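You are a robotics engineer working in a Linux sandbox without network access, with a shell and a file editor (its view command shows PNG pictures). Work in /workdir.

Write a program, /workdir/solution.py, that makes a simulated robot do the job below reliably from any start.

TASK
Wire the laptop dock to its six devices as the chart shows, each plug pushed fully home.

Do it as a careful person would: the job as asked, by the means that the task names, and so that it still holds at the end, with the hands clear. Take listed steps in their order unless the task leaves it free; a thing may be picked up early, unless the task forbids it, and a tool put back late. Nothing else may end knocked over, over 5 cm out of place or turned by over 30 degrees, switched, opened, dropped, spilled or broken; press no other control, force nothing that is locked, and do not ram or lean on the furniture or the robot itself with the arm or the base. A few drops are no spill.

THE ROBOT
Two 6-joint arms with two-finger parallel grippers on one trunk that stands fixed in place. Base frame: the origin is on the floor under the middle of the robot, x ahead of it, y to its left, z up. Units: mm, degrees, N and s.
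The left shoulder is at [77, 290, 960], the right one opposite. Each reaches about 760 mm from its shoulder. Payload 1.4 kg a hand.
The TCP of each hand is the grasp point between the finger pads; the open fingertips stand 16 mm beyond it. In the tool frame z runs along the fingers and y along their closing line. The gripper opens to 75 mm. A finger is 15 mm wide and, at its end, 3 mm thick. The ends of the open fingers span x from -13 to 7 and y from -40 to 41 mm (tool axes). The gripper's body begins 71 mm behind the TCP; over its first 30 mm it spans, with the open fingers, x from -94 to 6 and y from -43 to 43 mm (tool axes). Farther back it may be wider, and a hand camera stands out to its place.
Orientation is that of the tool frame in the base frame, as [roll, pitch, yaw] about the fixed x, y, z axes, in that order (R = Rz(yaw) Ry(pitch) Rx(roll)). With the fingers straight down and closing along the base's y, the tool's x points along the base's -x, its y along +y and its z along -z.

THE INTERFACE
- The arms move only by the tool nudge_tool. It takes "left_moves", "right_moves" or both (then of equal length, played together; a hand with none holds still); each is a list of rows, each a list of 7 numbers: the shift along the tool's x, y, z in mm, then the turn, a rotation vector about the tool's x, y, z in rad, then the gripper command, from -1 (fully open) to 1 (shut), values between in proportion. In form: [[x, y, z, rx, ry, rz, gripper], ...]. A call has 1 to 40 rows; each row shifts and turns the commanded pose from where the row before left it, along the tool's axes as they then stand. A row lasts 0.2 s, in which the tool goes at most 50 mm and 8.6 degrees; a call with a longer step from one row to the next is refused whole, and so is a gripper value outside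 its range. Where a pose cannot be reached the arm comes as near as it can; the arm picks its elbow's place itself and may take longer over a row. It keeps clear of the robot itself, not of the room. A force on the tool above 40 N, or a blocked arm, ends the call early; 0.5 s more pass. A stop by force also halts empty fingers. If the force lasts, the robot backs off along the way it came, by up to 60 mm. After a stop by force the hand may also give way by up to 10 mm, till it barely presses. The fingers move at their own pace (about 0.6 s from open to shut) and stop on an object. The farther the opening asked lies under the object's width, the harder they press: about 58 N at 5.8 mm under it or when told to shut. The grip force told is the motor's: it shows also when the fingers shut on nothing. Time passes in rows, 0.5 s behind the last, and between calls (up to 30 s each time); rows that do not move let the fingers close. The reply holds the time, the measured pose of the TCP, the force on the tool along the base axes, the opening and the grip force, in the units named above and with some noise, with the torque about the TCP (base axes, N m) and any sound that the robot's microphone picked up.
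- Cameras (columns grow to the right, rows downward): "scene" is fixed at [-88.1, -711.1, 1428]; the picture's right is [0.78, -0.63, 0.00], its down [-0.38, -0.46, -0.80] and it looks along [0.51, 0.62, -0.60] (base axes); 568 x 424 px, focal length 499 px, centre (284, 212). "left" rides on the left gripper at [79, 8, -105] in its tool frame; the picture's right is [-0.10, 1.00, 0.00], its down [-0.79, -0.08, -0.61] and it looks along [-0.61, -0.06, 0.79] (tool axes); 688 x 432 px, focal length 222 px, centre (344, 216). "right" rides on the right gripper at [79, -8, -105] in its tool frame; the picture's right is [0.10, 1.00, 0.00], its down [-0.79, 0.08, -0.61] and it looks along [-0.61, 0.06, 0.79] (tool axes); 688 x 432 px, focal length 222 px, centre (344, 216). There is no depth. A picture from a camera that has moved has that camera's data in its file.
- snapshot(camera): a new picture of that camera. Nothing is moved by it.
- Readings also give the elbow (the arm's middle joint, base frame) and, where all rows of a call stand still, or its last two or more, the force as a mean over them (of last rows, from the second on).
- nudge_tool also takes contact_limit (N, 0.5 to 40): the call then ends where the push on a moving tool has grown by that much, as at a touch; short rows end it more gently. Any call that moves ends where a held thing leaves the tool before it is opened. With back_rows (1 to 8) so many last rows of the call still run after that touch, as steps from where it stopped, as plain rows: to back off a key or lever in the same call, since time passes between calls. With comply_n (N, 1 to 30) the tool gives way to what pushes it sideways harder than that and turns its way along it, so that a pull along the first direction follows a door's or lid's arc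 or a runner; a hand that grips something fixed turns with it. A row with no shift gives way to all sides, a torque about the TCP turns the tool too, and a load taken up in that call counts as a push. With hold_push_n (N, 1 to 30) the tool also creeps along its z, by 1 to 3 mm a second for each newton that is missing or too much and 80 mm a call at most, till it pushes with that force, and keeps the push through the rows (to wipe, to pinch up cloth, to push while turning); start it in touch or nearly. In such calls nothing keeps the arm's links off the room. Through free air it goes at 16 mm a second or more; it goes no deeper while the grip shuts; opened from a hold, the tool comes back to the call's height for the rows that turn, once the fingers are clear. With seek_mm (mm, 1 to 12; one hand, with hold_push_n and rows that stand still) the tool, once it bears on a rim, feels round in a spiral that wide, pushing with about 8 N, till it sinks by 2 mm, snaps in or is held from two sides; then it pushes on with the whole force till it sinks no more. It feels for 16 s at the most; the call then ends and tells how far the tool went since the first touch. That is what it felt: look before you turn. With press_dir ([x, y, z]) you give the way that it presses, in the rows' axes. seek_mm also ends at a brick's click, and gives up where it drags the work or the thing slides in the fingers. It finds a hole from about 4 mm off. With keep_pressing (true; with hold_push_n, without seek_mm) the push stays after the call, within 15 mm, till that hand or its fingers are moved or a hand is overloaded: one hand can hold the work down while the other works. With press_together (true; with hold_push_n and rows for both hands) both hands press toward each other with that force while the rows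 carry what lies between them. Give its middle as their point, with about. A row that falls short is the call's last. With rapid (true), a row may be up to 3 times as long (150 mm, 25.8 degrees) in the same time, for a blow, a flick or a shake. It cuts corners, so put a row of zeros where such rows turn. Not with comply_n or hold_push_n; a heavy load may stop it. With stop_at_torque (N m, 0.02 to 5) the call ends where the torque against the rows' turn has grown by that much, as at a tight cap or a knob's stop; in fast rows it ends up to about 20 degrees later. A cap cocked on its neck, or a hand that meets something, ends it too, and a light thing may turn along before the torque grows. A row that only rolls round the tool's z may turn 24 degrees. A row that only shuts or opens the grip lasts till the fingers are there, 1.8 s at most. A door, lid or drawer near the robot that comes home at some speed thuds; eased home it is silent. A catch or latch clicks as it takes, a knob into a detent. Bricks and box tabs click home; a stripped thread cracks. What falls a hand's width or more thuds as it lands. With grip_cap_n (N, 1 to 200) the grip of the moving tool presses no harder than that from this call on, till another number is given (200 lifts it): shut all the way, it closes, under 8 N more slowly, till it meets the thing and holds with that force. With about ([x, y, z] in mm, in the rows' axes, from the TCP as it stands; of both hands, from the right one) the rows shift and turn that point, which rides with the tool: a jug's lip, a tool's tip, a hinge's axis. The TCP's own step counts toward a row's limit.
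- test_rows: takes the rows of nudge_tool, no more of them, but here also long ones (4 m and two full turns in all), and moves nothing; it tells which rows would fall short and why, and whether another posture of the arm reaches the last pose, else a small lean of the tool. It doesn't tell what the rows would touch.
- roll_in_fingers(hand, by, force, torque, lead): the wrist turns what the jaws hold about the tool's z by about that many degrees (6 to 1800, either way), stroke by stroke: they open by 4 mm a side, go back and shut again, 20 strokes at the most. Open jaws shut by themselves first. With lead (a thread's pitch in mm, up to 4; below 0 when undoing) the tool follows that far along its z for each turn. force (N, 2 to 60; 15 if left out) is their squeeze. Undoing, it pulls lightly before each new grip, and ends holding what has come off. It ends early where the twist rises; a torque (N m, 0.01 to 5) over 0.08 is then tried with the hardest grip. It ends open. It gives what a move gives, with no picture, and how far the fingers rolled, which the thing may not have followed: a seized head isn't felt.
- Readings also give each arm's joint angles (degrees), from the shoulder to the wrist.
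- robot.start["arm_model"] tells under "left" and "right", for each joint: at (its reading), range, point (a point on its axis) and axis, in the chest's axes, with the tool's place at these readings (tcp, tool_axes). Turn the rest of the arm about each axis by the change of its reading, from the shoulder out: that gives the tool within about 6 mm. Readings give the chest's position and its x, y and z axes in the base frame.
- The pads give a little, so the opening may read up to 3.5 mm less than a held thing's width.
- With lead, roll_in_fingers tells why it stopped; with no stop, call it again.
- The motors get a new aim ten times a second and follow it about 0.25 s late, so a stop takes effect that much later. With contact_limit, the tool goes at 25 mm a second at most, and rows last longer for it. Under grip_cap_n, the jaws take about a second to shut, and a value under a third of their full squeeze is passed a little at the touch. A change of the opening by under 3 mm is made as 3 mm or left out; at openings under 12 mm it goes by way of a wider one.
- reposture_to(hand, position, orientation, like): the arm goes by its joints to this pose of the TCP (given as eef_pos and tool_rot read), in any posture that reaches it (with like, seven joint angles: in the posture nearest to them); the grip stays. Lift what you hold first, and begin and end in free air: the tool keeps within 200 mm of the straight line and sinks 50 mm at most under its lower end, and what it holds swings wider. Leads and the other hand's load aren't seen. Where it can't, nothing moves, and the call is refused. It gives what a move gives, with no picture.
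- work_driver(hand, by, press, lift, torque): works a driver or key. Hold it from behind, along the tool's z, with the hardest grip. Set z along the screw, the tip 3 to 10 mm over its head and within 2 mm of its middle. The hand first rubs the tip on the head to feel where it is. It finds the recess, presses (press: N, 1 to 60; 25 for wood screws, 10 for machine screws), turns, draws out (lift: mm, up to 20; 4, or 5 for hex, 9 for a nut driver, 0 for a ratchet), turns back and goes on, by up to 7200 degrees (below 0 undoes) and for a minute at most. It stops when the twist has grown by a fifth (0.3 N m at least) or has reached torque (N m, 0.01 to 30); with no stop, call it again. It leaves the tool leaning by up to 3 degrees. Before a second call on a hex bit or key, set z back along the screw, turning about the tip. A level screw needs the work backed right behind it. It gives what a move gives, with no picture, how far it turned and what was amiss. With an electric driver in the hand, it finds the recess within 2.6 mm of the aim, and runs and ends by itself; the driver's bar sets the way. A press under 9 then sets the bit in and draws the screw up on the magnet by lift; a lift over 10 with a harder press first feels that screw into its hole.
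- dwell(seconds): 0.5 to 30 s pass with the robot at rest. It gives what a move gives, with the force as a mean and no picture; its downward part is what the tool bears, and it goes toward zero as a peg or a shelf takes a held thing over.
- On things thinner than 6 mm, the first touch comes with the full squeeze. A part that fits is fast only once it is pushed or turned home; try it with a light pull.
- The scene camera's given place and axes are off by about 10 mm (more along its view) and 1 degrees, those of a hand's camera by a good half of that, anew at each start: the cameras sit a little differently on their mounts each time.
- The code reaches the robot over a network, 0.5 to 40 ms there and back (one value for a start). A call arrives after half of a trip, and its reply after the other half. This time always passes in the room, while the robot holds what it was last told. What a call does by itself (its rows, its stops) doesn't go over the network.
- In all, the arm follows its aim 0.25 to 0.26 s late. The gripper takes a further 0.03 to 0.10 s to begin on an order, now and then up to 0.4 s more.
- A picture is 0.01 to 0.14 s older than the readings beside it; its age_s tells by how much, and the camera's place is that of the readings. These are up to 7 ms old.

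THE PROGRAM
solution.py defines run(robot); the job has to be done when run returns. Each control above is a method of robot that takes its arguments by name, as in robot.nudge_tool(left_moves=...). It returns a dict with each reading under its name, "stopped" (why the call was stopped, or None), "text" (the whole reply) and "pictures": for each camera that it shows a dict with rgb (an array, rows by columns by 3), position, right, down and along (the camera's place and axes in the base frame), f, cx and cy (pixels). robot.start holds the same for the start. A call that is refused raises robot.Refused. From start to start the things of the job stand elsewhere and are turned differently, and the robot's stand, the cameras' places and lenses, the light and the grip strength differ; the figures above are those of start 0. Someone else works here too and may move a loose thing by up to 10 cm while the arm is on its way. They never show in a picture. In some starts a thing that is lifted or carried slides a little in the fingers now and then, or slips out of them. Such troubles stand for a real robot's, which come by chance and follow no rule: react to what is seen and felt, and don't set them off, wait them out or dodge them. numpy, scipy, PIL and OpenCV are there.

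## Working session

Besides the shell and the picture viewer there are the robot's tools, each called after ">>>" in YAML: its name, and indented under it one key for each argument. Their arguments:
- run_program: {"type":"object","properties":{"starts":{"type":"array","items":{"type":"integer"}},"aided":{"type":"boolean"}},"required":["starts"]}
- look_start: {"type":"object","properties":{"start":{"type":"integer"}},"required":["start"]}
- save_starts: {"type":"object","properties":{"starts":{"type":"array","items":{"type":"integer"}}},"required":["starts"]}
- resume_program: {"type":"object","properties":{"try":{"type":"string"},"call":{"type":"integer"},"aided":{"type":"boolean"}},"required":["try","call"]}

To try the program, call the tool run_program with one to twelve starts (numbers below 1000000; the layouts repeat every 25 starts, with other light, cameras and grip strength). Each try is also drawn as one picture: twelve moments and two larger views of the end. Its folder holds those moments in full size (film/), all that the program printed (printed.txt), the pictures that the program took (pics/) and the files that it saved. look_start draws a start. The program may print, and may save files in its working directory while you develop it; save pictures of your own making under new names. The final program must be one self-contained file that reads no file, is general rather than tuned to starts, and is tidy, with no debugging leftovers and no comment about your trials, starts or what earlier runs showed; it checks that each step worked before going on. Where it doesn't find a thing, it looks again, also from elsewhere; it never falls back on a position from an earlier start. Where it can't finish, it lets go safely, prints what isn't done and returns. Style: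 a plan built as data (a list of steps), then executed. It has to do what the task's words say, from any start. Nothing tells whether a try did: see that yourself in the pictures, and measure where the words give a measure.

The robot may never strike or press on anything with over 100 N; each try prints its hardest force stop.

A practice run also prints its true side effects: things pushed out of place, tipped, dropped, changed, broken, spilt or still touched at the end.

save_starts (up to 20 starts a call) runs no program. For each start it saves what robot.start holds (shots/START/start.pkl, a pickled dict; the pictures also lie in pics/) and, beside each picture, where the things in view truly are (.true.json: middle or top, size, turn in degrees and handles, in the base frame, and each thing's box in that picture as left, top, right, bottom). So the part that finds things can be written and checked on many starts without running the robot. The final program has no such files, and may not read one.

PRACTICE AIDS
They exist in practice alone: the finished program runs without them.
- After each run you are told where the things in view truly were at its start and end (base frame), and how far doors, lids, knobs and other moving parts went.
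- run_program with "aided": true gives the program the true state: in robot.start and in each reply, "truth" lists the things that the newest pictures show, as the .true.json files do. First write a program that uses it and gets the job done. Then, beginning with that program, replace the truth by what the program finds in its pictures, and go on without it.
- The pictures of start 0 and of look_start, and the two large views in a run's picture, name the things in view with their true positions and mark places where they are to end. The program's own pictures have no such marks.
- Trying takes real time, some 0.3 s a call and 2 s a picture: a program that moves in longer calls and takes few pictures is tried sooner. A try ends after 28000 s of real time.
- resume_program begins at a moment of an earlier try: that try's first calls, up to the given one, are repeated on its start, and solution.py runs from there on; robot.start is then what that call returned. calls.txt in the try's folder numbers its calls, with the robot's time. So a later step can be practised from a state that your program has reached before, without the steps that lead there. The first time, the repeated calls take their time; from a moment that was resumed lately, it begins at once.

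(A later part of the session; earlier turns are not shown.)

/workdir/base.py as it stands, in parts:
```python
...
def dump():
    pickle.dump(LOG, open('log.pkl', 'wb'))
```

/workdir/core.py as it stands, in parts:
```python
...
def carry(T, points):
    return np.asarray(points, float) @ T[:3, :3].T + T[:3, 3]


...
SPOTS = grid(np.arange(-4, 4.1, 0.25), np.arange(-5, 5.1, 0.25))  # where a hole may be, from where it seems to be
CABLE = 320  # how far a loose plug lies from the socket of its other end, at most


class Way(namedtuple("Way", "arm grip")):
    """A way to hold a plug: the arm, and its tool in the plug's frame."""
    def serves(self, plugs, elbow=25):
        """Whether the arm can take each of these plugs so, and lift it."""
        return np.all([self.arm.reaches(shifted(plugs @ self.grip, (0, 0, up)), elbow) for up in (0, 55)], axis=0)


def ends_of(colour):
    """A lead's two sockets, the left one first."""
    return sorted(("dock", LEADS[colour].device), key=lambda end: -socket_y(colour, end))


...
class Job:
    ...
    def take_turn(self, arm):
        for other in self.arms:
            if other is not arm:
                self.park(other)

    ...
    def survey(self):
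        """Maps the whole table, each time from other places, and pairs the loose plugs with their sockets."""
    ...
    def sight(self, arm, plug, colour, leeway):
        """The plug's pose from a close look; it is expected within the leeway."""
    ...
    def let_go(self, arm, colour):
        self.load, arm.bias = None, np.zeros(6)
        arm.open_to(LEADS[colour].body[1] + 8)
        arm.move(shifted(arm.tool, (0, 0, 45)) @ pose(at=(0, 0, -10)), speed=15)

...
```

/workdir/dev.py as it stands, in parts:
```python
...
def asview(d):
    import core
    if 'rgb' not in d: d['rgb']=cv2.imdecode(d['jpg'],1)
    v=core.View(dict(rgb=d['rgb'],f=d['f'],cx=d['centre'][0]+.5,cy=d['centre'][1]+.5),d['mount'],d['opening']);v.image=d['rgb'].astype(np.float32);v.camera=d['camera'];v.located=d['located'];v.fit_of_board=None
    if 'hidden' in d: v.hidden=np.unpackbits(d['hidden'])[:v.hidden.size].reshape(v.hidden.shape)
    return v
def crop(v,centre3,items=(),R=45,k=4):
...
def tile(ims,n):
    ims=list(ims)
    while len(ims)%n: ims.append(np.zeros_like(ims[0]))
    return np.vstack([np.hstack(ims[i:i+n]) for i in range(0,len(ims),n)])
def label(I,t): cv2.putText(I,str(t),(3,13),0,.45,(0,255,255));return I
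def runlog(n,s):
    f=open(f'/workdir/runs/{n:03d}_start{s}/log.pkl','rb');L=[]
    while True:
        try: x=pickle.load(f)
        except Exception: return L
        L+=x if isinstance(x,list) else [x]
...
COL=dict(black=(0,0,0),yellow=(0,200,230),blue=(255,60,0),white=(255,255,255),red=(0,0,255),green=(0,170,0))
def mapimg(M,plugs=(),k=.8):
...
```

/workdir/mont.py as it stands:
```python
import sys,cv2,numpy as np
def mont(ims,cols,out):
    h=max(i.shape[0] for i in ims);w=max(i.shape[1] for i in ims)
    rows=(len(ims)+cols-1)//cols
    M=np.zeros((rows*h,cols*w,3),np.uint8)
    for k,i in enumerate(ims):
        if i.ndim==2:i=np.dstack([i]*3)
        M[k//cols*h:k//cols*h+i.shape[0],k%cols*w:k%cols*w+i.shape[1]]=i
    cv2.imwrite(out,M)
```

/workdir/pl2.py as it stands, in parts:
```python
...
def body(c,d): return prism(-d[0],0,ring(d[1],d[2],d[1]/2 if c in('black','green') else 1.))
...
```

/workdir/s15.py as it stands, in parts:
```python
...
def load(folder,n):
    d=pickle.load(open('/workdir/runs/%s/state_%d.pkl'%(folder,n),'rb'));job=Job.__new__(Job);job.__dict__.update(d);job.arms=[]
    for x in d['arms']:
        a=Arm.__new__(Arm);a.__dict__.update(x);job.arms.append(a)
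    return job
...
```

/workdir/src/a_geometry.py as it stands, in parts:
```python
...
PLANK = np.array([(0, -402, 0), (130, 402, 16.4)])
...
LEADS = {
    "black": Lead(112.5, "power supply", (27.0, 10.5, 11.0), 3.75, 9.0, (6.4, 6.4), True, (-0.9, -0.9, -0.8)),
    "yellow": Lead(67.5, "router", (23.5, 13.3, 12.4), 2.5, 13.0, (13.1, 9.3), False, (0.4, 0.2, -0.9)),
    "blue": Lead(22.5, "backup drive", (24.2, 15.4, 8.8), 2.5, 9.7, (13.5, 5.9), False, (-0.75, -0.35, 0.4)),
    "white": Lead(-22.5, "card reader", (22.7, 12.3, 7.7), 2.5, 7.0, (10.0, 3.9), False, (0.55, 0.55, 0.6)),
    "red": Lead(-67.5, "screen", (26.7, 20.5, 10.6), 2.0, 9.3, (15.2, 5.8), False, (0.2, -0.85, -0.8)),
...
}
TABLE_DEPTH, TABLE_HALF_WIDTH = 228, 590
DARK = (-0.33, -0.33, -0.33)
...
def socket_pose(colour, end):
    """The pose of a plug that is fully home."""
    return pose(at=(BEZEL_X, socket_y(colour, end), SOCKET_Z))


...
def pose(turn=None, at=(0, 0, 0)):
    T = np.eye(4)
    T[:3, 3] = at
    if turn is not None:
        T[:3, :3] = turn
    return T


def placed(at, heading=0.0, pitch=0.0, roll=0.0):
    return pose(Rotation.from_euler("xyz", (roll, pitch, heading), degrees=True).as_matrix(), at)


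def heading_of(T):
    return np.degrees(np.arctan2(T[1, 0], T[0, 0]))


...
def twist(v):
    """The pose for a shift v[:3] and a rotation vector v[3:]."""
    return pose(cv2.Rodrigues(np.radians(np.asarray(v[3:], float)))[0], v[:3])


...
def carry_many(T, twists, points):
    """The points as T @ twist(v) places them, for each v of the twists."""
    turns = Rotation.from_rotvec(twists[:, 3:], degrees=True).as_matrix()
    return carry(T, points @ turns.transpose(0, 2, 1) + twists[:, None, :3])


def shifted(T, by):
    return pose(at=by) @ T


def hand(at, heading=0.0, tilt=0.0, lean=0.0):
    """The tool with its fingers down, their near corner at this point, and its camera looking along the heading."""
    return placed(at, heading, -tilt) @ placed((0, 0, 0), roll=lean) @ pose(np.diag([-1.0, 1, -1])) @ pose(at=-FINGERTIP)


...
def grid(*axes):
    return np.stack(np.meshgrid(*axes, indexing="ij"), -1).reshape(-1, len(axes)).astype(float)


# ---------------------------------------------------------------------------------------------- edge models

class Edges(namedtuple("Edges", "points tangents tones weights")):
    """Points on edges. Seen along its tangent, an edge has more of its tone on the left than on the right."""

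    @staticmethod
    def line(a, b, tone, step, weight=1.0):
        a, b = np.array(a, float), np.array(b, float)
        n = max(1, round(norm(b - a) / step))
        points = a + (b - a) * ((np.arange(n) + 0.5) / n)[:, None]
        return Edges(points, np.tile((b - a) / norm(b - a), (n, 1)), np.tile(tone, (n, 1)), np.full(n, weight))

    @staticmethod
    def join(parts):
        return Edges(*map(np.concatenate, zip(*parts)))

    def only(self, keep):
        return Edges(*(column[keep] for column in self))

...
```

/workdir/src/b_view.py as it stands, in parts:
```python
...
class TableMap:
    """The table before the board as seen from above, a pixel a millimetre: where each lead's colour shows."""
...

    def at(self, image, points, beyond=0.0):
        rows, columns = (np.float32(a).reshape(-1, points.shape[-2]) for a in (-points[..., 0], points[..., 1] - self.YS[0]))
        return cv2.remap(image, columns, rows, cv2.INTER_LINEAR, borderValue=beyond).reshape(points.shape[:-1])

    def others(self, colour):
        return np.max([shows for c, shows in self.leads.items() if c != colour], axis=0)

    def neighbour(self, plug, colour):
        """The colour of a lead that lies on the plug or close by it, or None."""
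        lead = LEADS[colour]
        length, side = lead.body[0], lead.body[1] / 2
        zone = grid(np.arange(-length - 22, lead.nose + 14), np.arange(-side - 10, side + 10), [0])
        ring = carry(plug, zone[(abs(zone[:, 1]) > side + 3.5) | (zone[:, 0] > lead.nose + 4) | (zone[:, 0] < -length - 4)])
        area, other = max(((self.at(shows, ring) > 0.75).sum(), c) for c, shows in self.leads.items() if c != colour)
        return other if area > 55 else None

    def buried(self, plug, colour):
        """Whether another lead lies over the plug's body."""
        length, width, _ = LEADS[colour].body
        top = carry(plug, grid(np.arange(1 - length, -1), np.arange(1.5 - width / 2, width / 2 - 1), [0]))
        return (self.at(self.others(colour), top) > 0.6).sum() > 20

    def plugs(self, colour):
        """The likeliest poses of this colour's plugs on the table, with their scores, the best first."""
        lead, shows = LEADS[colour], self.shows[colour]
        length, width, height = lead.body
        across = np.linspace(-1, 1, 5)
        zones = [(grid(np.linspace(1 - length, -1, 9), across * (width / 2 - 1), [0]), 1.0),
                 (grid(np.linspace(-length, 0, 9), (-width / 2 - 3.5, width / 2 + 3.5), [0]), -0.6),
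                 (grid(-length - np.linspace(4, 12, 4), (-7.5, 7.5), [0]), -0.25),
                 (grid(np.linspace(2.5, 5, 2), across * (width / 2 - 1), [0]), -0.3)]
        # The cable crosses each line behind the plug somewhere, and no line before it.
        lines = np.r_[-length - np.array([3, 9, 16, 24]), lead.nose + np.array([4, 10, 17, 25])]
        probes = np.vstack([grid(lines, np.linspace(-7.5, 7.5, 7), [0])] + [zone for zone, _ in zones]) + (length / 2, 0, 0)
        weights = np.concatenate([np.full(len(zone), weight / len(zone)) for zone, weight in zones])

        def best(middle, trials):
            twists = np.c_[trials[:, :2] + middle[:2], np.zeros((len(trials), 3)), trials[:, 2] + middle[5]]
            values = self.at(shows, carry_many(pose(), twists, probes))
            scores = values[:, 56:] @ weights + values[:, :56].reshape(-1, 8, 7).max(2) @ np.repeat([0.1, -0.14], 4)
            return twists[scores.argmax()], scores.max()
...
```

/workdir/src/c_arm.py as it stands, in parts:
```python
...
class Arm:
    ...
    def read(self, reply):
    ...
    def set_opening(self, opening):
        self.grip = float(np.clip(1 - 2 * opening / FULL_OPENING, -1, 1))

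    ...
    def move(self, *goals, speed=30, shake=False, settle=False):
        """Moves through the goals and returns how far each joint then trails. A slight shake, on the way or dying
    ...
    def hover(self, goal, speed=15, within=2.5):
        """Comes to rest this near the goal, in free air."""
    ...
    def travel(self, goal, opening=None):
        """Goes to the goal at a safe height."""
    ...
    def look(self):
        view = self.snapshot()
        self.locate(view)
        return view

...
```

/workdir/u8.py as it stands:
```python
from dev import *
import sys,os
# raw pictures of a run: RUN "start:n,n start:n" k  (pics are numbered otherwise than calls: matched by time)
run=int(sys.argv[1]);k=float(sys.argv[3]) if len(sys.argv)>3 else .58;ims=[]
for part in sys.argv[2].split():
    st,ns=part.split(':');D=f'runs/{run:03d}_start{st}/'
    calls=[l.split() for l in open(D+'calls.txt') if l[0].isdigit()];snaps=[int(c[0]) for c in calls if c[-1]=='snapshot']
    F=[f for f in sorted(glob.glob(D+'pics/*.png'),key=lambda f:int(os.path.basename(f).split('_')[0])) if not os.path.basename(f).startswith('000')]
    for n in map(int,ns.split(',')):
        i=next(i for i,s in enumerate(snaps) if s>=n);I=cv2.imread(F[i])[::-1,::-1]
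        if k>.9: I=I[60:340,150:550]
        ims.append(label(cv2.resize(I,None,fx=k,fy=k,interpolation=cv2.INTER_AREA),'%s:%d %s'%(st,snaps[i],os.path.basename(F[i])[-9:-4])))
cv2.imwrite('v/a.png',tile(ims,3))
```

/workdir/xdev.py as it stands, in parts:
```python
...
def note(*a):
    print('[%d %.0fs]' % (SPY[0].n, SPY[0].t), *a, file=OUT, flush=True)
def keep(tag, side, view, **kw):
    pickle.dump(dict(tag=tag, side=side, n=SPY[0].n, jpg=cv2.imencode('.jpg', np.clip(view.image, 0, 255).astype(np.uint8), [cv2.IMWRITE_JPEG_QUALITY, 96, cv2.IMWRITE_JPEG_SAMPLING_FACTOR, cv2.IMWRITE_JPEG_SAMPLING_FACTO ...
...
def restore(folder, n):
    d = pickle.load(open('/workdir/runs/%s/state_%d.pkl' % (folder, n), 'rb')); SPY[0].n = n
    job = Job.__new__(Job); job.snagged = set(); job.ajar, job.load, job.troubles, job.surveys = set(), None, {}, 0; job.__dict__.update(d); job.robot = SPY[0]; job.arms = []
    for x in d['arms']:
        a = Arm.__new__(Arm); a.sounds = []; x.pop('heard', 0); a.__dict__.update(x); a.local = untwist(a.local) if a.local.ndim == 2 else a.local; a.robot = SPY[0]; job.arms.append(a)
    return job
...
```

View /workdir/v/a.png

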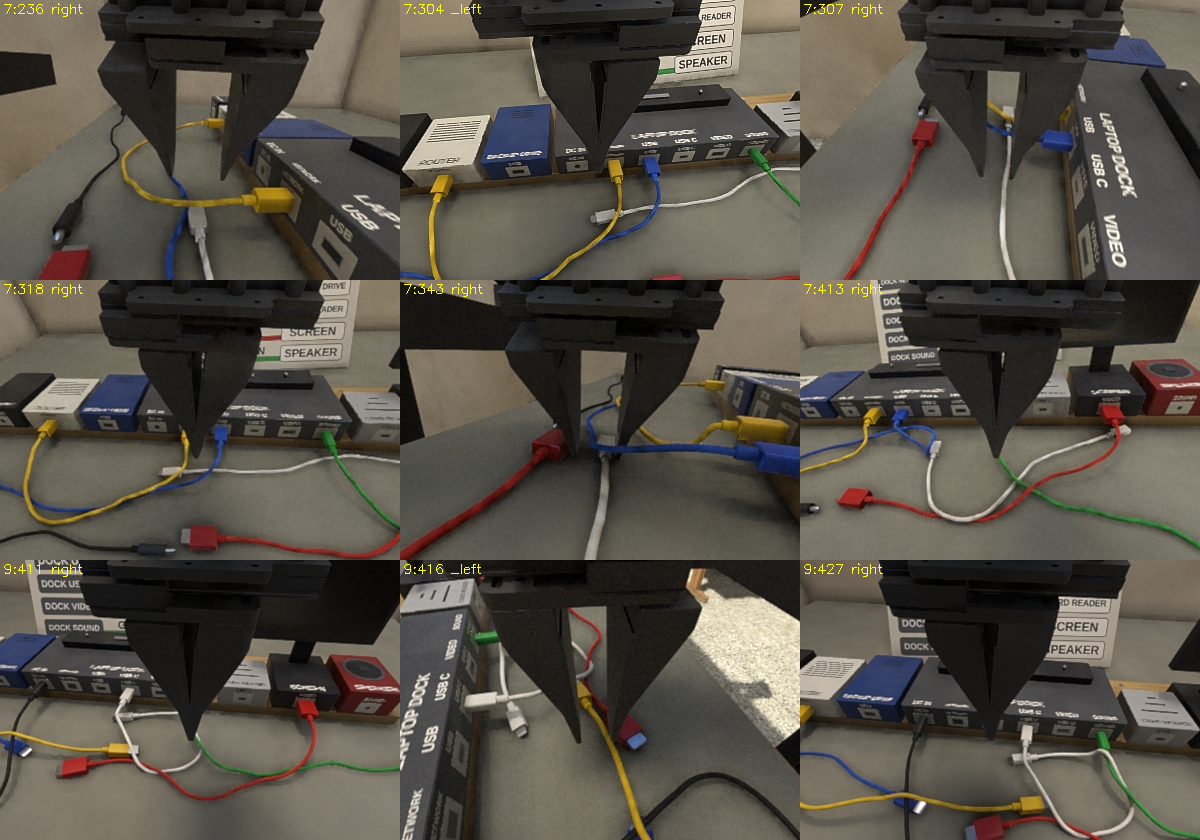

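```bash
cd /workdir; cat build.py; cat > e15.py <<'E'
def experiment(robot):
    job = restore('021_start2', 25); job.survey(); table = job.table
    k = 0
    for colour, end in (('yellow', 'router'), ('white', 'dock'), ('green', 'dock'), ('red', 'screen'), ('blue', 'dock'), ('black', 'dock')):
        plug = job.loose[colour, end]; length = LEADS[colour].body[0]
        for back, tilt, cap in ((60, 0, 200), (110, 0, 12), (160, 12, 200)):
            spots = grid([-length - back], np.arange(-50, 51, 1), [0], [0], [0], np.arange(-60, 61, 5))
            cable = table.at(table.leads[colour], carry_many(plug, spots, grid(np.arange(-12, 13, 3), (-1, 1), [0]))).mean(1)
            spot = shifted(plug @ twist(spots[cable.argmax()]), (0, 0, -plug[2, 3]))
            ways = [w for w in (Way(arm, hand((-6.5 * np.cos(np.radians(h)), 0, 0), h, tilt)) for h in (0, 180) for arm in job.arms) if w.serves(spot)]
            if not ways: note('no way'); continue
            arm, tool = ways[0].arm, spot @ ways[0].grip
            job.take_turn(arm); arm.travel(shifted(tool, (0, 0, 50)), opening=17); job.look(arm)
            arm.hover(shifted(tool, (0, 0, 18))); job.look(arm)
            arm.move(shifted(tool, (0, 0, -6)), speed=4, shake=True)
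            miss = arm.tool[:3, 3] - tool[:3, 3]
            arm.set_opening(0)
            arm.read(robot.nudge_tool(**{arm.side + '_moves': [[0, 0, 0, 0, 0, 0, 1.0]]}, grip_cap_n=cap)); o1 = arm.opening
            arm.move(shifted(tool, (0, 0, 14)), speed=6)
            v = job.look(arm); keep('cable', arm.side, v)
            note('TRY', colour, back, tilt, cap, miss, 'open %.1f %.1f' % (o1, arm.opening), arm.reply[arm.side + '_grip_force'])
            arm.move(shifted(tool, (0, 0, 1)), speed=6); job.let_go(arm, colour)
E
python3 build.py xdev.py e15.py
```

```text
import sys,glob
src=''.join(open(f).read() for f in sorted(glob.glob('/workdir/src/*.py')))
open('/workdir/core.py','w').write(src.rstrip()+'\n')
open('/workdir/solution.py','w').write(src.rstrip()+'\n'+''.join('\n\n'+open(f).read() for f in sys.argv[1:]))
```

>>> resume_program:
  try: "021_start2"
  call: 25

```text
start 2: the program ran to its end; ended at 298 s after 221 calls; force stops 0; side effects: none; picture: runs/022_start2/film.png
truly, at the start (base frame, mm): black lead middle [358.0, 194.0, 743.0]; black plug middle [366.0, 381.0, 745.0], turned -3.0 degrees; black plug middle [350.0, 9.0, 745.0], turned 177.0 degrees; yellow lead middle [433.0, -270.0, 743.0]; yellow plug middle [442.0, -81.0, 746.0], turned -3.0 degrees; yellow plug middle [424.0, -459.0, 746.0], turned 177.0 degrees; blue lead middle [507.0, 218.0, 743.0]; blue plug middle [504.0, 405.0, 744.0], turned 1.0 degrees; blue plug middle [509.0, 31.0, 744.0], turned -179.0 degrees; white lead middle [483.0, -233.0, 743.0]; white plug middle [502.0, -47.0, 744.0], turned -6.0 degrees; white plug middle [465.0, -419.0, 744.0], turned 174.0 degrees; red lead middle [423.0, 173.0, 743.0]; red plug middle [413.0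, 358.0, 745.0], turned 3.0 degrees; red plug middle [433.0, -13.0, 745.0], turned -177.0 degrees; green lead middle [370.0, -236.0, 743.0]
truly, at the end (base frame, mm): black lead middle [358.0, 192.0, 743.0]; black plug middle [350.0, 5.0, 745.0], turned 176.0 degrees; yellow lead middle [431.0, -269.0, 743.0]; yellow plug middle [442.0, -80.0, 746.0], turned -5.0 degrees; yellow plug middle [424.0, -459.0, 746.0], turned 177.0 degrees; blue lead middle [508.0, 219.0, 743.0]; blue plug middle [509.0, 32.0, 744.0], turned 178.0 degrees; white lead middle [483.0, -232.0, 743.0]; white plug middle [502.0, -46.0, 744.0], turned -4.0 degrees; white plug middle [465.0, -418.0, 744.0], turned 174.0 degrees; red lead middle [424.0, 171.0, 743.0]; red plug middle [434.0, -15.0, 745.0], turned -177.0 degrees; green lead middle [370.0, -235.0, 743.0]; green plug middle [374.0, -45.0, 745.0], turned 1.0 degrees; green plug middle [366.0, -426.0, 745.0], turned 179.0 degrees
```

```bash
cd /workdir; grep -E "TRY|no way" runs/022_start2/log.txt | cut -c1-120; python3 - <<'E'
from dev import *
from core import *
L=[d for d in runlog(22,2) if d['tag']=='cable'];ims=[]
for d in L:
    v=asview(d);T=v.camera@inv(v.mount)
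    ims.append(label(crop(v,carry(T,(0,0,14)),R=45,k=2),d['n']))
cv2.imwrite('v/a.png',tile(ims,6))
E
```

```text
[51 67s] TRY yellow 60 0 200 [2.3 0.6 0.6] open 2.3 2.1 52.9
[62 79s] TRY yellow 110 0 12 [0.4 0.5 0.8] open 2.9 2.7 26.8
[73 91s] TRY yellow 160 12 200 [-0.5 -0.3  0. ] open 2.5 2.5 52.4
[84 104s] TRY white 60 0 200 [-2.3 -1.  -1. ] open 2.3 2.3 52.8
[95 117s] TRY white 110 0 12 [1.5 1.6 0.7] open 3.2 3.2 14.0
[107 132s] TRY white 160 12 200 [ 0.9  0.1 -1. ] open 2.3 2.3 53.4
[118 145s] TRY green 60 0 200 [0.3 1.1 1.4] open 2.1 2.1 52.7
[129 157s] TRY green 110 0 12 [2.5 1.2 1. ] open 2.1 3.4 10.7
[141 170s] TRY green 160 12 200 [0.  0.6 0.6] open 2.5 2.5 53.3
[153 188s] TRY red 60 0 200 [ 1.1 -0.3  1.6] open 1.9 1.9 52.8
[164 201s] TRY red 110 0 12 [ 2.5 -0.7  1. ] open 3.2 3.2 14.3
[175 213s] TRY red 160 12 200 [ 2.8 -0.5  0.9] open 2.5 2.3 52.9
[188 230s] TRY blue 60 0 200 [ 2.9 -0.3 -0.6] open 2.1 2.1 53.3
[199 244s] TRY blue 110 0 12 [-0.2 -1.5 -0.8] open 3.0 3.0 14.1
[210 258s] TRY blue 160 12 200 [3.5 0.  0. ] open 2.3 2.1 53.2
[221 270s] TRY black 60 0 200 [ 1.1 -2.   1.7] open 2.1 2.1 52.9
[232 283s] TRY black 110 0 12 [ 0.7 -1.2  1.2] open 3.2 3.2 12.3
[243 295s] TRY black 160 12 200 [ 1.3 -1.   1.6] open 2.5 2.3 53.2
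```

View /workdir/v/a.png

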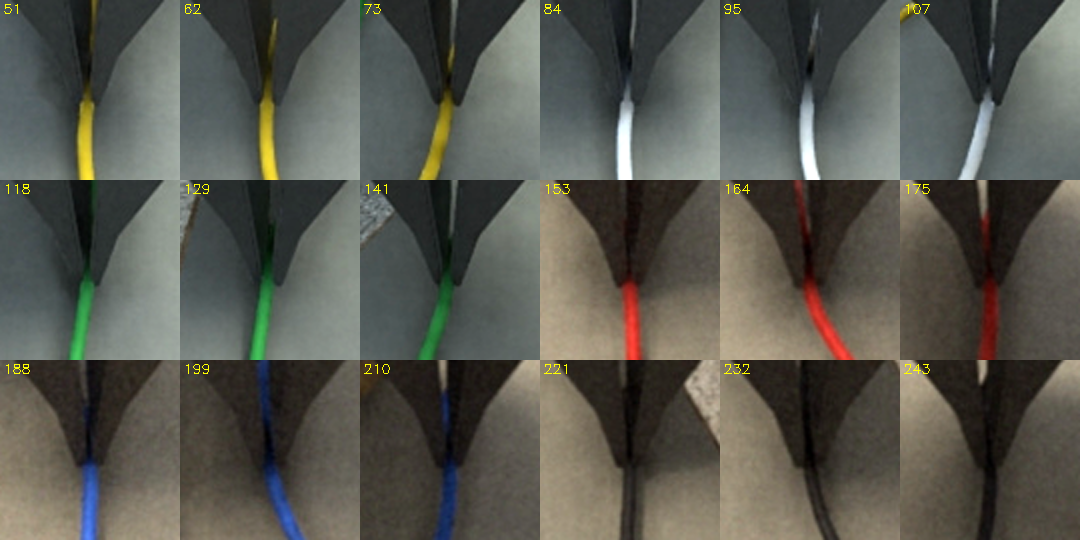

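```bash
cd /workdir; tail -22 runs/021_start7/log.txt | cut -c1-170; python3 u8.py 21 "7:712,724,732,748,756,766" 1; python3 - <<'E'
import cv2,glob,numpy as np
F=sorted(glob.glob('/workdir/runs/021_start7/film/*'));print(F[-3:])
a=cv2.imread('/workdir/v/a.png');b=[cv2.resize(cv2.imread(f),(600,448)) for f in F[-2:]]
cv2.imwrite('/workdir/v/a.png',np.vstack([a,np.hstack(b)]))
E
```

```text
[748 1333s] sight white (-43.3 -222.0 4.4 | r0.0 p1.1 y-10.1) share 0.83/48 d [-1.2 -0.4  0.3  0.   0.8  1.2] board 0.80/87 [-0.9  0.1 -0.2  0.  -0.3  0. ] open 25.0 
[749 1335s] down [ 1.8  0.8 -0.7] [-3.   0.3  4.8]
[750 1335s] sight white (-43.5 -222.0 4.6 | r-0.1 p1.4 y-10.4) share 0.73/43 d [-0.2 -0.   0.2 -0.1  0.4 -0.3] board 0.79/70 [-0.6 -0.3  0.1  0.1 -0.2  0.1] open 25.0 
[751 1336s] shut -0.60
[754 1342s] hover [ -6.6 -12.4  -3.6] [ 0.6  0.  -0.2 -1.  -2.   0.2]
[755 1344s] hover [-5.2 -9.3 -4.4] [ 0.8 -0.2 -0.3 -1.5 -2.5  0.5]
[756 1347s] hover [-3.4 -8.8 -3.4] [ 0.8 -0.4 -0.4 -1.9 -2.5  0.7]
[757 1347s] hand white (-18.1 -198.8 25.8 | r-1.9 p1.1 y-1.6) share 0.50/4 d [ 0.2  0.1  1.2  0.   0.  -0. ] board 0.73/111 [ 1.9  0.7  0.1 -0.1  0.5  0.1] open 11.3 
[758 1351s] offer [0. 0.] [ -3.3 -14.4  -4.2] [6. 0. 0.]
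[759 1354s] offer [0. 0.] [ -4.9 -11.5  -3. ] [0.7 2.5 2.5]
[760 1357s] offer [0. 0.] [ -6.3 -11.   -0.6] [-0.9  5.   5. ]
[761 1360s] offer [0. 0.] [ -4.7 -11.3   0.9] [3.1 5.  5. ]
[762 1363s] offer [0. 0.] [ -6.5 -10.3  -0.5] [-0.7  7.5  4.1]
[763 1367s] offer [0. 0.] [ -5.1 -10.8   1. ] [3.3 7.5 4.1]
[763 1367s] stuck something keeps the white plug off its socket
[768 1374s] === STEP white card reader
[769 1376s]    ! ['stops so far: 9, the hardest at 42 N', 'stopped in row 7 (right hand): the force on the tool passed its limit at 42 N (the readings are from after the 
[771 1378s] stuck stopped in row 7 (right hand): the force on the tool passed its limit at 42 N (the readings are from after the stop); the commanded pose is now the meas
[774 1383s]    ! ['stops so far: 10, the hardest at 45 N', 'stopped in row 10 (right hand): the force on the tool passed its limit at 45 N (the readings are from after th
[777 1388s]    ! ['stops so far: 11, the hardest at 45 N', 'stopped in row 7 (right hand): the force on the tool passed its limit at 41 N (the readings are from after the
[780 1392s]    ! ['stops so far: 12, the hardest at 54 N', 'stopped in row 6 (right hand): the force on the tool passed its limit at 54 N (the readings are from after the
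[782 1394s] end
['/workdir/runs/021_start7/film/09_1008s.png', '/workdir/runs/021_start7/film/10_1177s.png', '/workdir/runs/021_start7/film/11_1394s.png']
```

View /workdir/v/a.png

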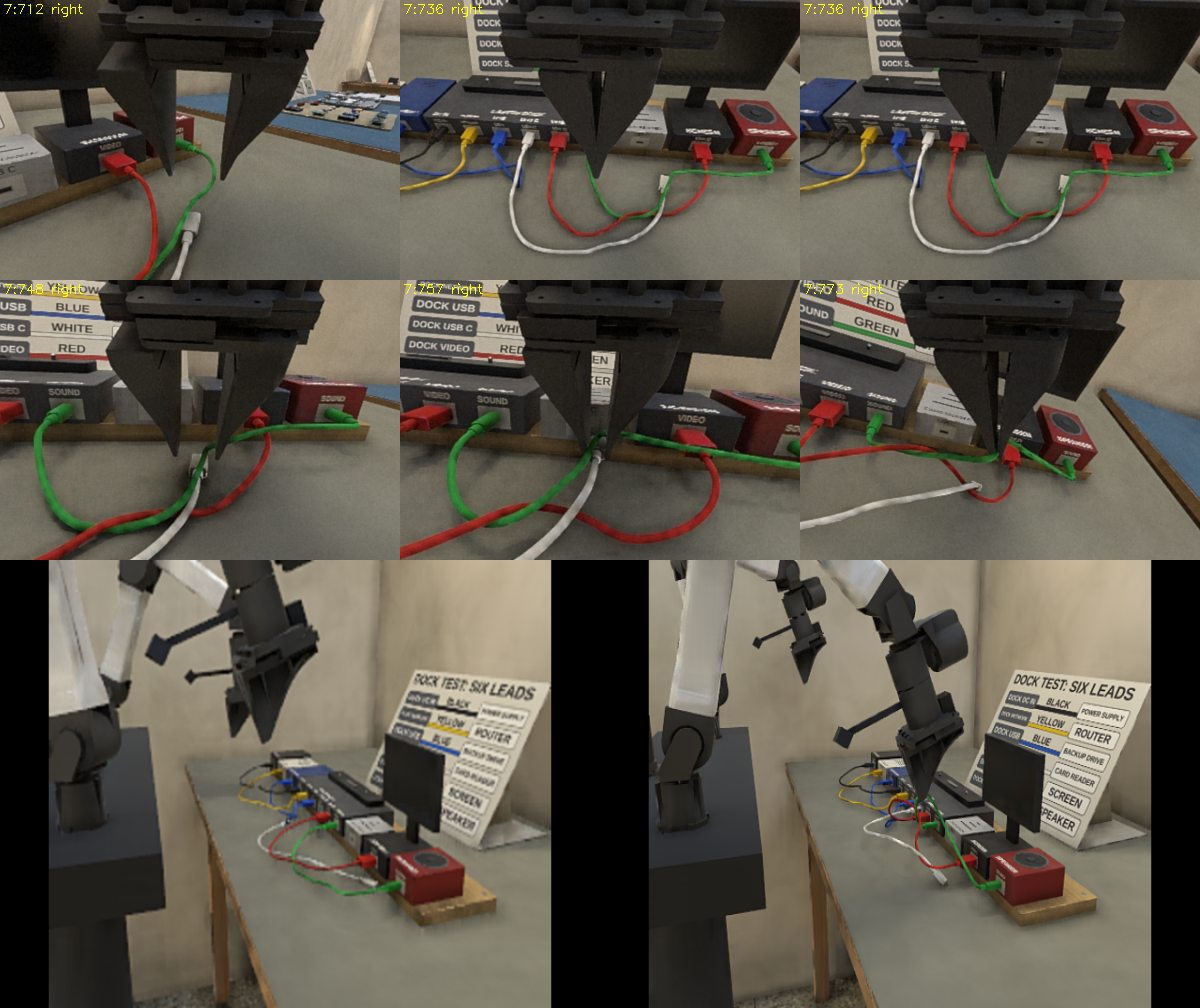

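```bash
cd /workdir; python3 u8.py 21 "9:55,68,95,108,152,154" .58
```

```text
(no output)
```

View /workdir/v/a.png

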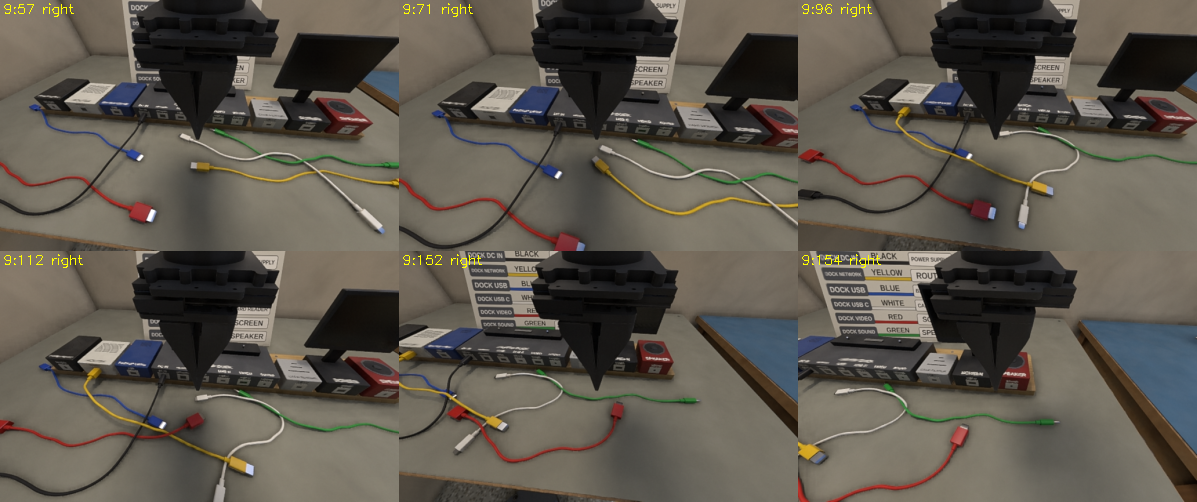

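```bash
cd /workdir; rm -rf src_021; cp -r src src_021; python3 - <<'E'
s=open('src/b_view.py').read()
i=s.index('    def at(self, image, points')
s=s[:i]+'''    def at(self, image, points, beyond=0.0):
        rows, columns = (np.float32(a).reshape(-1, points.shape[-1]) for a in (-points.real, points.imag - self.YS[0]))
        return cv2.remap(image, columns, rows, cv2.INTER_LINEAR, borderValue=beyond).reshape(points.shape)

    def others(self, colour):
        return np.max([shows for c, shows in self.leads.items() if c != colour], axis=0)

    def may_show(self, colour):
        """Where a lead shows, or may lie under another or out of sight."""
        return np.max([self.leads[colour], 0.4 * self.unseen, 0.6 * self.others(colour)], axis=0)

    def best_plug(self, colour, middles, headings, odds=0.0):
        """The likeliest pose of a plug near one of these places and headings, and its score."""
        lead, shows = LEADS[colour], self.shows[colour]
        length, width, height = lead.body
        across = np.linspace(-1, 1, 5)
        zones = [(mesh(np.linspace(1 - length, -1, 9), across * (width / 2 - 1)), 1.0),
                 (mesh(np.linspace(-length, 0, 9), (-width / 2 - 3.5, width / 2 + 3.5)), -0.6),
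                 (mesh(-length - np.linspace(4, 12, 4), (-7.5, 7.5)), -0.25),
                 (mesh(np.linspace(2.5, 5, 2), across * (width / 2 - 1)), -0.3)]
        # The cable crosses each line behind the plug somewhere, and no line before it.
        lines = np.r_[-length - np.array([3, 9, 16, 24]), lead.nose + np.array([4, 10, 17, 25])]
        probes = np.concatenate([mesh(lines, np.linspace(-7.5, 7.5, 7))] + [zone for zone, _ in zones]) + length / 2
        weights = np.concatenate([np.full(len(zone), weight / len(zone)) for zone, weight in zones])
        # Nor does it go on round a bend, under another lead or out of sight.
        arcs = length / 2 + np.array([[5], [11], [18], [26]]) * turn(np.linspace(-80, 80, 41))
        may_show, found = self.may_show(colour), []
        for middle, heading, bonus in np.broadcast(middles, headings, odds):
            for shifts, swings in ((np.arange(-8, 9, 2), np.arange(-36, 37, 12)), (np.arange(-2, 2.1, 0.7), np.arange(-10, 11, 2))):
                x, y, swing = grid(shifts, shifts, swings).T
                values = self.at(shows, (middle + x + 1j * y)[:, None] + turn(heading + swing)[:, None] * probes)
                scores = values[:, 56:] @ weights + values[:, :56].reshape(-1, 8, 7).max(2) @ np.repeat([0.1, -0.14], 4)
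                best = scores.argmax()
                middle, heading = middle + x[best] + 1j * y[best], heading + swing[best]
            ahead = middle + turn(heading) * arcs
            score = scores[best] - 0.5 * self.at(may_show, np.minimum(ahead.real, -1) + 1j * ahead.imag, 0.5).max(1).min()
            front = middle + turn(heading) * length / 2
            found.append((score + bonus, score, placed((front.real, front.imag, height / 2), heading)))
        return max(found, key=lambda entry: entry[0])[1:]

    def clearest_plug(self, colour):
        mass, peaks = cv2.GaussianBlur(self.shows[colour], (0, 0), LEADS[colour].body[1] / 2.5), []
        for _ in range(14):
            row, column = np.unravel_index(mass.argmax(), mass.shape)
            cv2.circle(mass, (int(column), int(row)), 18, 0, -1)
            peaks.append([-row + 1j * self.YS[column]])
        return self.best_plug(colour, peaks, np.arange(0, 360, 72))

    def trace(self, colour, paths, headings, count, goal=None):
        """The likeliest way of a cable for so many links on from one of these beginnings (beam search)."""
        field, bends = cv2.GaussianBlur(self.may_show(colour), (0, 0), 1.5), np.arange(-30, 31, 5)
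        scores = np.zeros(len(paths))
        for _ in range(count):
            headings = headings[:, None] + bends
            links = LINK * turn(headings)
            tips = paths[:, -1:] + links
            scores = (scores[:, None] + self.at(field, tips, 0.3) + self.at(field, tips - links / 2, 0.3)
                      - 0.0007 * bends ** 2 - ((tips.real > 0) & (abs(tips.imag) < PLANK[1, 1]))).ravel()
            tips, headings, order = tips.ravel(), headings.ravel(), np.argsort(-scores)
            cells = np.round(tips / 3) + 1000 * np.round(headings / 15)
            keep = order[np.sort(np.unique(cells[order], return_index=True)[1])[:1200]]
            paths, headings, scores = np.c_[paths[keep // len(bends)], tips[keep]], headings[keep], scores[keep]
        return paths[np.argmax(scores - (0 if goal is None else 0.2 * abs(paths[:, -1] - goal)))]

    def find_lead(self, colour, seated):
        """A lead's course from one plug's front to the other's, and these two plugs with their scores."""
        length = LEADS[colour].body[0]
        plugs = [(np.inf, socket_pose(colour, end)) for end in seated] or [self.clearest_plug(colour)]
        front, ahead = flat_place(plugs[0][1])
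        sides, swings = grid(np.arange(-15, 16, 3) if seated else (-1, 0, 1), (-20, 0, 20)).T
        starts = front + ahead * (1j * sides - length - (25 if seated else 4))
        goal = flat_place(plugs[1][1])[0] - length - 25 if len(seated) == 2 else None
        count = round((CABLE - (50 if goal else 0)) / LINK) + (0 if goal else 2 if seated else 5)
        path = self.trace(colour, starts[:, None], np.angle(-ahead, deg=True) + swings, count, goal)
        if goal is None:
            tail = np.arange(-12, 0)
            plugs.append(self.best_plug(colour, path[tail], np.angle(path[tail - 1] - path[tail - 4], deg=True),
                                        -0.01 * (tail + 4) ** 2))
            path = path[:max(2, len(path) - 18 + abs(path[-16:] - flat_place(plugs[1][1] @ pose(at=(-length, 0, 0)))[0]).argmin())]
        (front, ahead), (far, beyond) = (flat_place(plug) for _, plug in plugs)
        return resampled(np.r_[front, front - length * ahead, path, far - length * beyond, far], JOINTS_OF_LEAD), plugs
'''
s=s.replace('JOINTS_OF_LEAD','LINKS + 1')
open('src/b_view.py','w').write(s)
s=open('src/a_geometry.py').read()
s=s.replace('''TABLE_DEPTH, TABLE_HALF''','''CABLE, LINK, LINKS = 345, 8.0, 50  # a cable's length, and a lead with its plugs as a chain
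TABLE_DEPTH, TABLE_HALF''')
s=s.replace('''.reshape(-1, len(axes)).astype(float)
''','''.reshape(-1, len(axes)).astype(float)


def mesh(xs, ys):
    """A grid of places on the table. Such places are complex numbers x + iy."""
    return grid(xs, ys) @ (1, 1j)


def turn(heading):
    return np.exp(1j * np.radians(heading))


def flat_place(T):
    """A pose seen from above: its place and its direction."""
    return T[0, 3] + 1j * T[1, 3], turn(heading_of(T))


def resampled(line, count):
    along = np.r_[0, np.cumsum(abs(np.diff(line)))]
    return np.interp(np.linspace(0, along[-1], count), along, line)
''')
open('src/a_geometry.py','w').write(s)
s=open('src/d_job.py').read()
s=s.replace("CABLE = 320  # how far a loose plug lies from the socket of its other end, at most\n","")
open('src/d_job.py','w').write(s)
E
python3 build.py
cat > w1.py <<'E'
from dev import *
from core import *
import sys,os,time
from multiprocessing import Pool
def surveys(run,st):
    L=[d for d in runlog(run,st) if d['tag']=='survey'];ns=[d['n'] for d in L]
    D=f'runs/{run:03d}_start{st}/';S=sorted(int(f.split('_')[-1][:-4]) for f in glob.glob(D+'state_*.pkl'))
    for n in sorted({k for k in ns if ns.count(k)>1}):
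        k=max([s for s in S if s<=n] or [S[0]]);d=pickle.load(open(D+f'state_{k}.pkl','rb'))
        yield n,[x for x in L if x['n']==n],set(d['home'])|set(d.get('ajar',()))
def draw(M,found,k=1):
    I=mapimg(M,[(c,p,'%.2f'%s) for c,(C,P) in found.items() for s,p in P if s<9],1)
    I=(I*.55+140*.45).astype(np.uint8)
    for c,(C,P) in found.items():
        for z in C: cv2.circle(I,(int(round(M.YS[-1]-z.imag)),int(round(-z.real))),1,COL[c],-1)
    return I
def one(a):
    run,st=a;out=[]
    for n,V,home in surveys(run,st):
        t=time.time();M=TableMap([asview(d) for d in V])
        found={c:M.find_lead(c,[e for e in ends_of(c) if (c,e) in home]) for c in LEADS}
        rows=[(c,len([e for e in ends_of(c) if (c,e) in home]),abs(np.diff(C)).sum(),[s for s,p in P],(M.at(M.may_show(c),C[6:-6],.4)>.35).mean()) for c,(C,P) in found.items()]
        out.append((run,st,n,rows,label(draw(M,found),'%d %d:%d'%(run,st,n)),time.time()-t))
    return out
if __name__=='__main__':
    jobs=[(int(d[5:8]),int(d.split('start')[1])) for r in sys.argv[1:] for d in glob.glob(f'runs/{int(r):03d}_*')]
    R=sum(Pool(8).map(one,jobs),[]);pickle.dump(R,open('v/w1.pkl','wb'))
    print(len(R),'time',np.mean([r[5] for r in R]))
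    for c in LEADS:
        print(c,[np.percentile([x[2] for r in R for x in r[3] if x[0]==c and x[1]==k] or [0],(10,50,90)).round() for k in range(3)],np.percentile([s for r in R for x in r[3] if x[0]==c for s in x[3] if s<9],(2,10,50)))
    for i,r in enumerate(R):
        bad=[(x[0],x[1],round(x[2]),round(min(x[3]),2),round(x[4],2)) for x in r[3] if min(x[3])<.6 or x[4]<.85 or abs(x[2]-395)>35]
        if bad: print(i,r[:3],' '.join('%s%d:%d,%.1f,%.2f'%b for b in bad))
E
nproc; python3 w1.py 21
```

```text
2
90 time 5.3338325421015425
black [array([399., 402., 410.]), array([386., 395., 407.]), array([386., 390., 404.])] [0.41 0.75 0.97]
yellow [array([393., 395., 396.]), array([380., 388., 394.]), array([384., 392., 402.])] [0.84 0.95 1.2 ]
blue [array([355., 400., 404.]), array([377., 390., 396.]), array([385., 395., 400.])] [0.37 0.64 1.28]
white [array([395., 397., 402.]), array([376., 395., 404.]), array([377., 407., 429.])] [0.16 0.49 1.3 ]
red [array([362., 402., 417.]), array([385., 391., 399.]), array([388., 397., 398.])] [0.   0.74 1.27]
green [array([396., 398., 400.]), array([389., 391., 394.]), array([375., 382., 386.])] [1.1  1.29 1.38]
5 (21, 5, 275) black1:365,0.9,0.85 yellow2:393,inf,0.82 red0:417,0.0,0.95
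6 (21, 5, 315) yellow2:445,inf,0.74 red0:417,0.0,0.97
7 (21, 5, 324) yellow2:392,inf,0.82 red0:416,0.0,0.95
8 (21, 5, 356) black1:394,0.4,0.90 yellow2:404,inf,0.64 red0:417,0.0,1.00
9 (21, 5, 385) black1:375,0.6,0.79 red0:413,0.6,0.85
10 (21, 5, 441) black1:433,0.3,0.85 yellow2:396,inf,0.77 red0:424,-0.2,1.00
11 (21, 5, 526) black1:397,1.1,0.77 red0:414,0.0,0.97
12 (21, 5, 553) black1:389,0.5,0.74 yellow2:395,inf,0.77 red0:335,0.5,0.95
13 (21, 5, 648) black1:392,1.1,0.82 red0:410,-0.2,1.00
14 (21, 5, 694) black1:382,0.9,0.72 yellow2:395,inf,0.77 white2:480,inf,0.67
15 (21, 5, 719) black1:385,0.8,0.79 white2:377,inf,0.85 green2:389,inf,0.79
16 (21, 5, 741) black1:411,0.6,0.77 yellow2:395,inf,0.77 white2:426,inf,0.64 red0:352,1.0,0.82
17 (21, 5, 750) black1:390,0.8,0.82 white2:375,inf,0.82
18 (21, 5, 767) black1:387,0.9,0.69 yellow2:395,inf,0.82 white2:420,inf,0.64 red0:354,1.0,0.85
19 (21, 5, 776) black1:390,0.8,0.82 white2:377,inf,0.82
20 (21, 5, 810) black1:389,0.9,0.74 yellow2:395,inf,0.74 white2:424,inf,0.67
21 (21, 5, 825) green2:392,inf,0.82
22 (21, 5, 850) black1:388,0.8,0.67 yellow2:396,inf,0.77 white2:426,inf,0.62
23 (21, 5, 859) black1:387,0.8,0.82 white2:377,inf,0.79 green2:382,inf,0.82
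24 (21, 5, 876) black1:393,0.9,0.67 yellow2:395,inf,0.79 white2:420,inf,0.64 red0:358,0.9,0.87
27 (21, 11, 197) yellow2:407,inf,0.79
28 (21, 11, 398) yellow2:408,inf,0.67
29 (21, 11, 490) yellow2:395,inf,0.69 blue2:394,inf,0.79
30 (21, 11, 521) yellow2:381,inf,0.62 blue2:384,inf,0.69 white1:396,0.5,0.87
31 (21, 11, 557) yellow2:395,inf,0.77 blue2:394,inf,0.82 white1:401,0.2,0.87 green2:381,inf,0.82
32 (21, 11, 599) yellow2:392,inf,0.64 blue2:386,inf,0.67 white1:399,0.5,0.92
33 (21, 11, 608) black2:391,inf,0.85 yellow2:396,inf,0.77 white1:400,0.2,0.90 green2:381,inf,0.82
34 (21, 11, 625) yellow2:391,inf,0.64 blue2:385,inf,0.67 white1:399,0.5,0.92
35 (21, 11, 634) yellow2:396,inf,0.77 white1:419,0.2,0.90 green2:377,inf,0.82
36 (21, 11, 651) yellow2:408,inf,0.74 blue2:387,inf,0.67 white1:399,0.5,0.95
37 (21, 11, 660) yellow2:396,inf,0.74 blue2:397,inf,0.82 white1:412,0.3,0.87 green2:377,inf,0.85
38 (21, 11, 677) yellow2:403,inf,0.69 blue2:385,inf,0.62 white1:399,0.5,0.95
39 (21, 11, 686) yellow2:395,inf,0.77 blue2:397,inf,0.85 white1:408,0.3,0.90 green2:377,inf,0.85
40 (21, 11, 703) yellow2:390,inf,0.64 blue2:385,inf,0.62 white1:399,0.5,0.95
41 (21, 11, 712) yellow2:394,inf,0.64 blue2:397,inf,0.85 white1:419,0.3,0.79
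42 (21, 11, 729) yellow2:400,inf,0.74 blue2:384,inf,0.62 white1:399,0.5,0.90
43 (21, 11, 738) yellow2:395,inf,0.77 blue2:397,inf,0.85 white1:400,0.2,0.82 green2:378,inf,0.79
44 (21, 9, 25) blue0:355,0.6,1.00
45 (21, 9, 165) blue0:356,0.6,0.97
46 (21, 9, 217) blue0:394,-0.2,1.00 white0:429,0.4,0.92
47 (21, 9, 342) blue0:356,0.7,0.97 white1:395,-0.3,0.87
48 (21, 9, 356) blue0:355,0.6,0.95 white1:391,1.0,0.72
49 (21, 9, 373) blue0:356,0.7,0.97 white1:393,-0.3,0.85
50 (21, 9, 413) blue0:354,0.6,0.95 white1:372,1.1,0.67
51 (21, 9, 496) blue0:417,-0.2,0.85 white1:382,1.2,0.79
52 (21, 9, 505) blue0:346,0.6,0.97 white1:394,1.1,0.72
53 (21, 9, 568) white1:381,1.2,0.77
54 (21, 9, 608) white1:386,0.8,0.74
55 (21, 9, 634) white1:375,1.2,0.74
56 (21, 9, 656) white1:387,0.9,0.77
57 (21, 9, 682) blue2:389,inf,0.85 white1:374,1.2,0.67
58 (21, 9, 704) white1:391,0.9,0.72
59 (21, 9, 733) blue2:390,inf,0.85 white1:376,1.2,0.85
60 (21, 9, 811) white1:346,0.5,0.79
61 (21, 9, 909) blue2:391,inf,0.79 white2:432,inf,0.59
62 (21, 9, 931) white2:378,inf,0.74
68 (21, 6, 321) blue1:389,1.2,0.85 red1:401,1.4,0.74
76 (21, 7, 277) black0:417,-0.0,0.95
77 (21, 7, 421) blue1:387,1.2,0.82
79 (21, 7, 601) blue1:358,0.8,0.87
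80 (21, 7, 664) blue2:385,inf,0.74
81 (21, 7, 743) blue2:451,inf,0.64
82 (21, 0, 25) blue0:400,0.6,0.97
83 (21, 0, 439) white2:423,inf,0.67 red2:394,inf,0.85
84 (21, 0, 448) green2:383,inf,0.82
```

```bash
cd /workdir; cat > w2.py <<'E'
from dev import *
import sys
R=pickle.load(open('v/w1.pkl','rb'))
cv2.imwrite('v/a.png',np.vstack([R[int(i)][4][:,90:1090] for i in sys.argv[1:]]))
E
python3 w2.py 5 31 47 76 82
```

```text
(no output)
```

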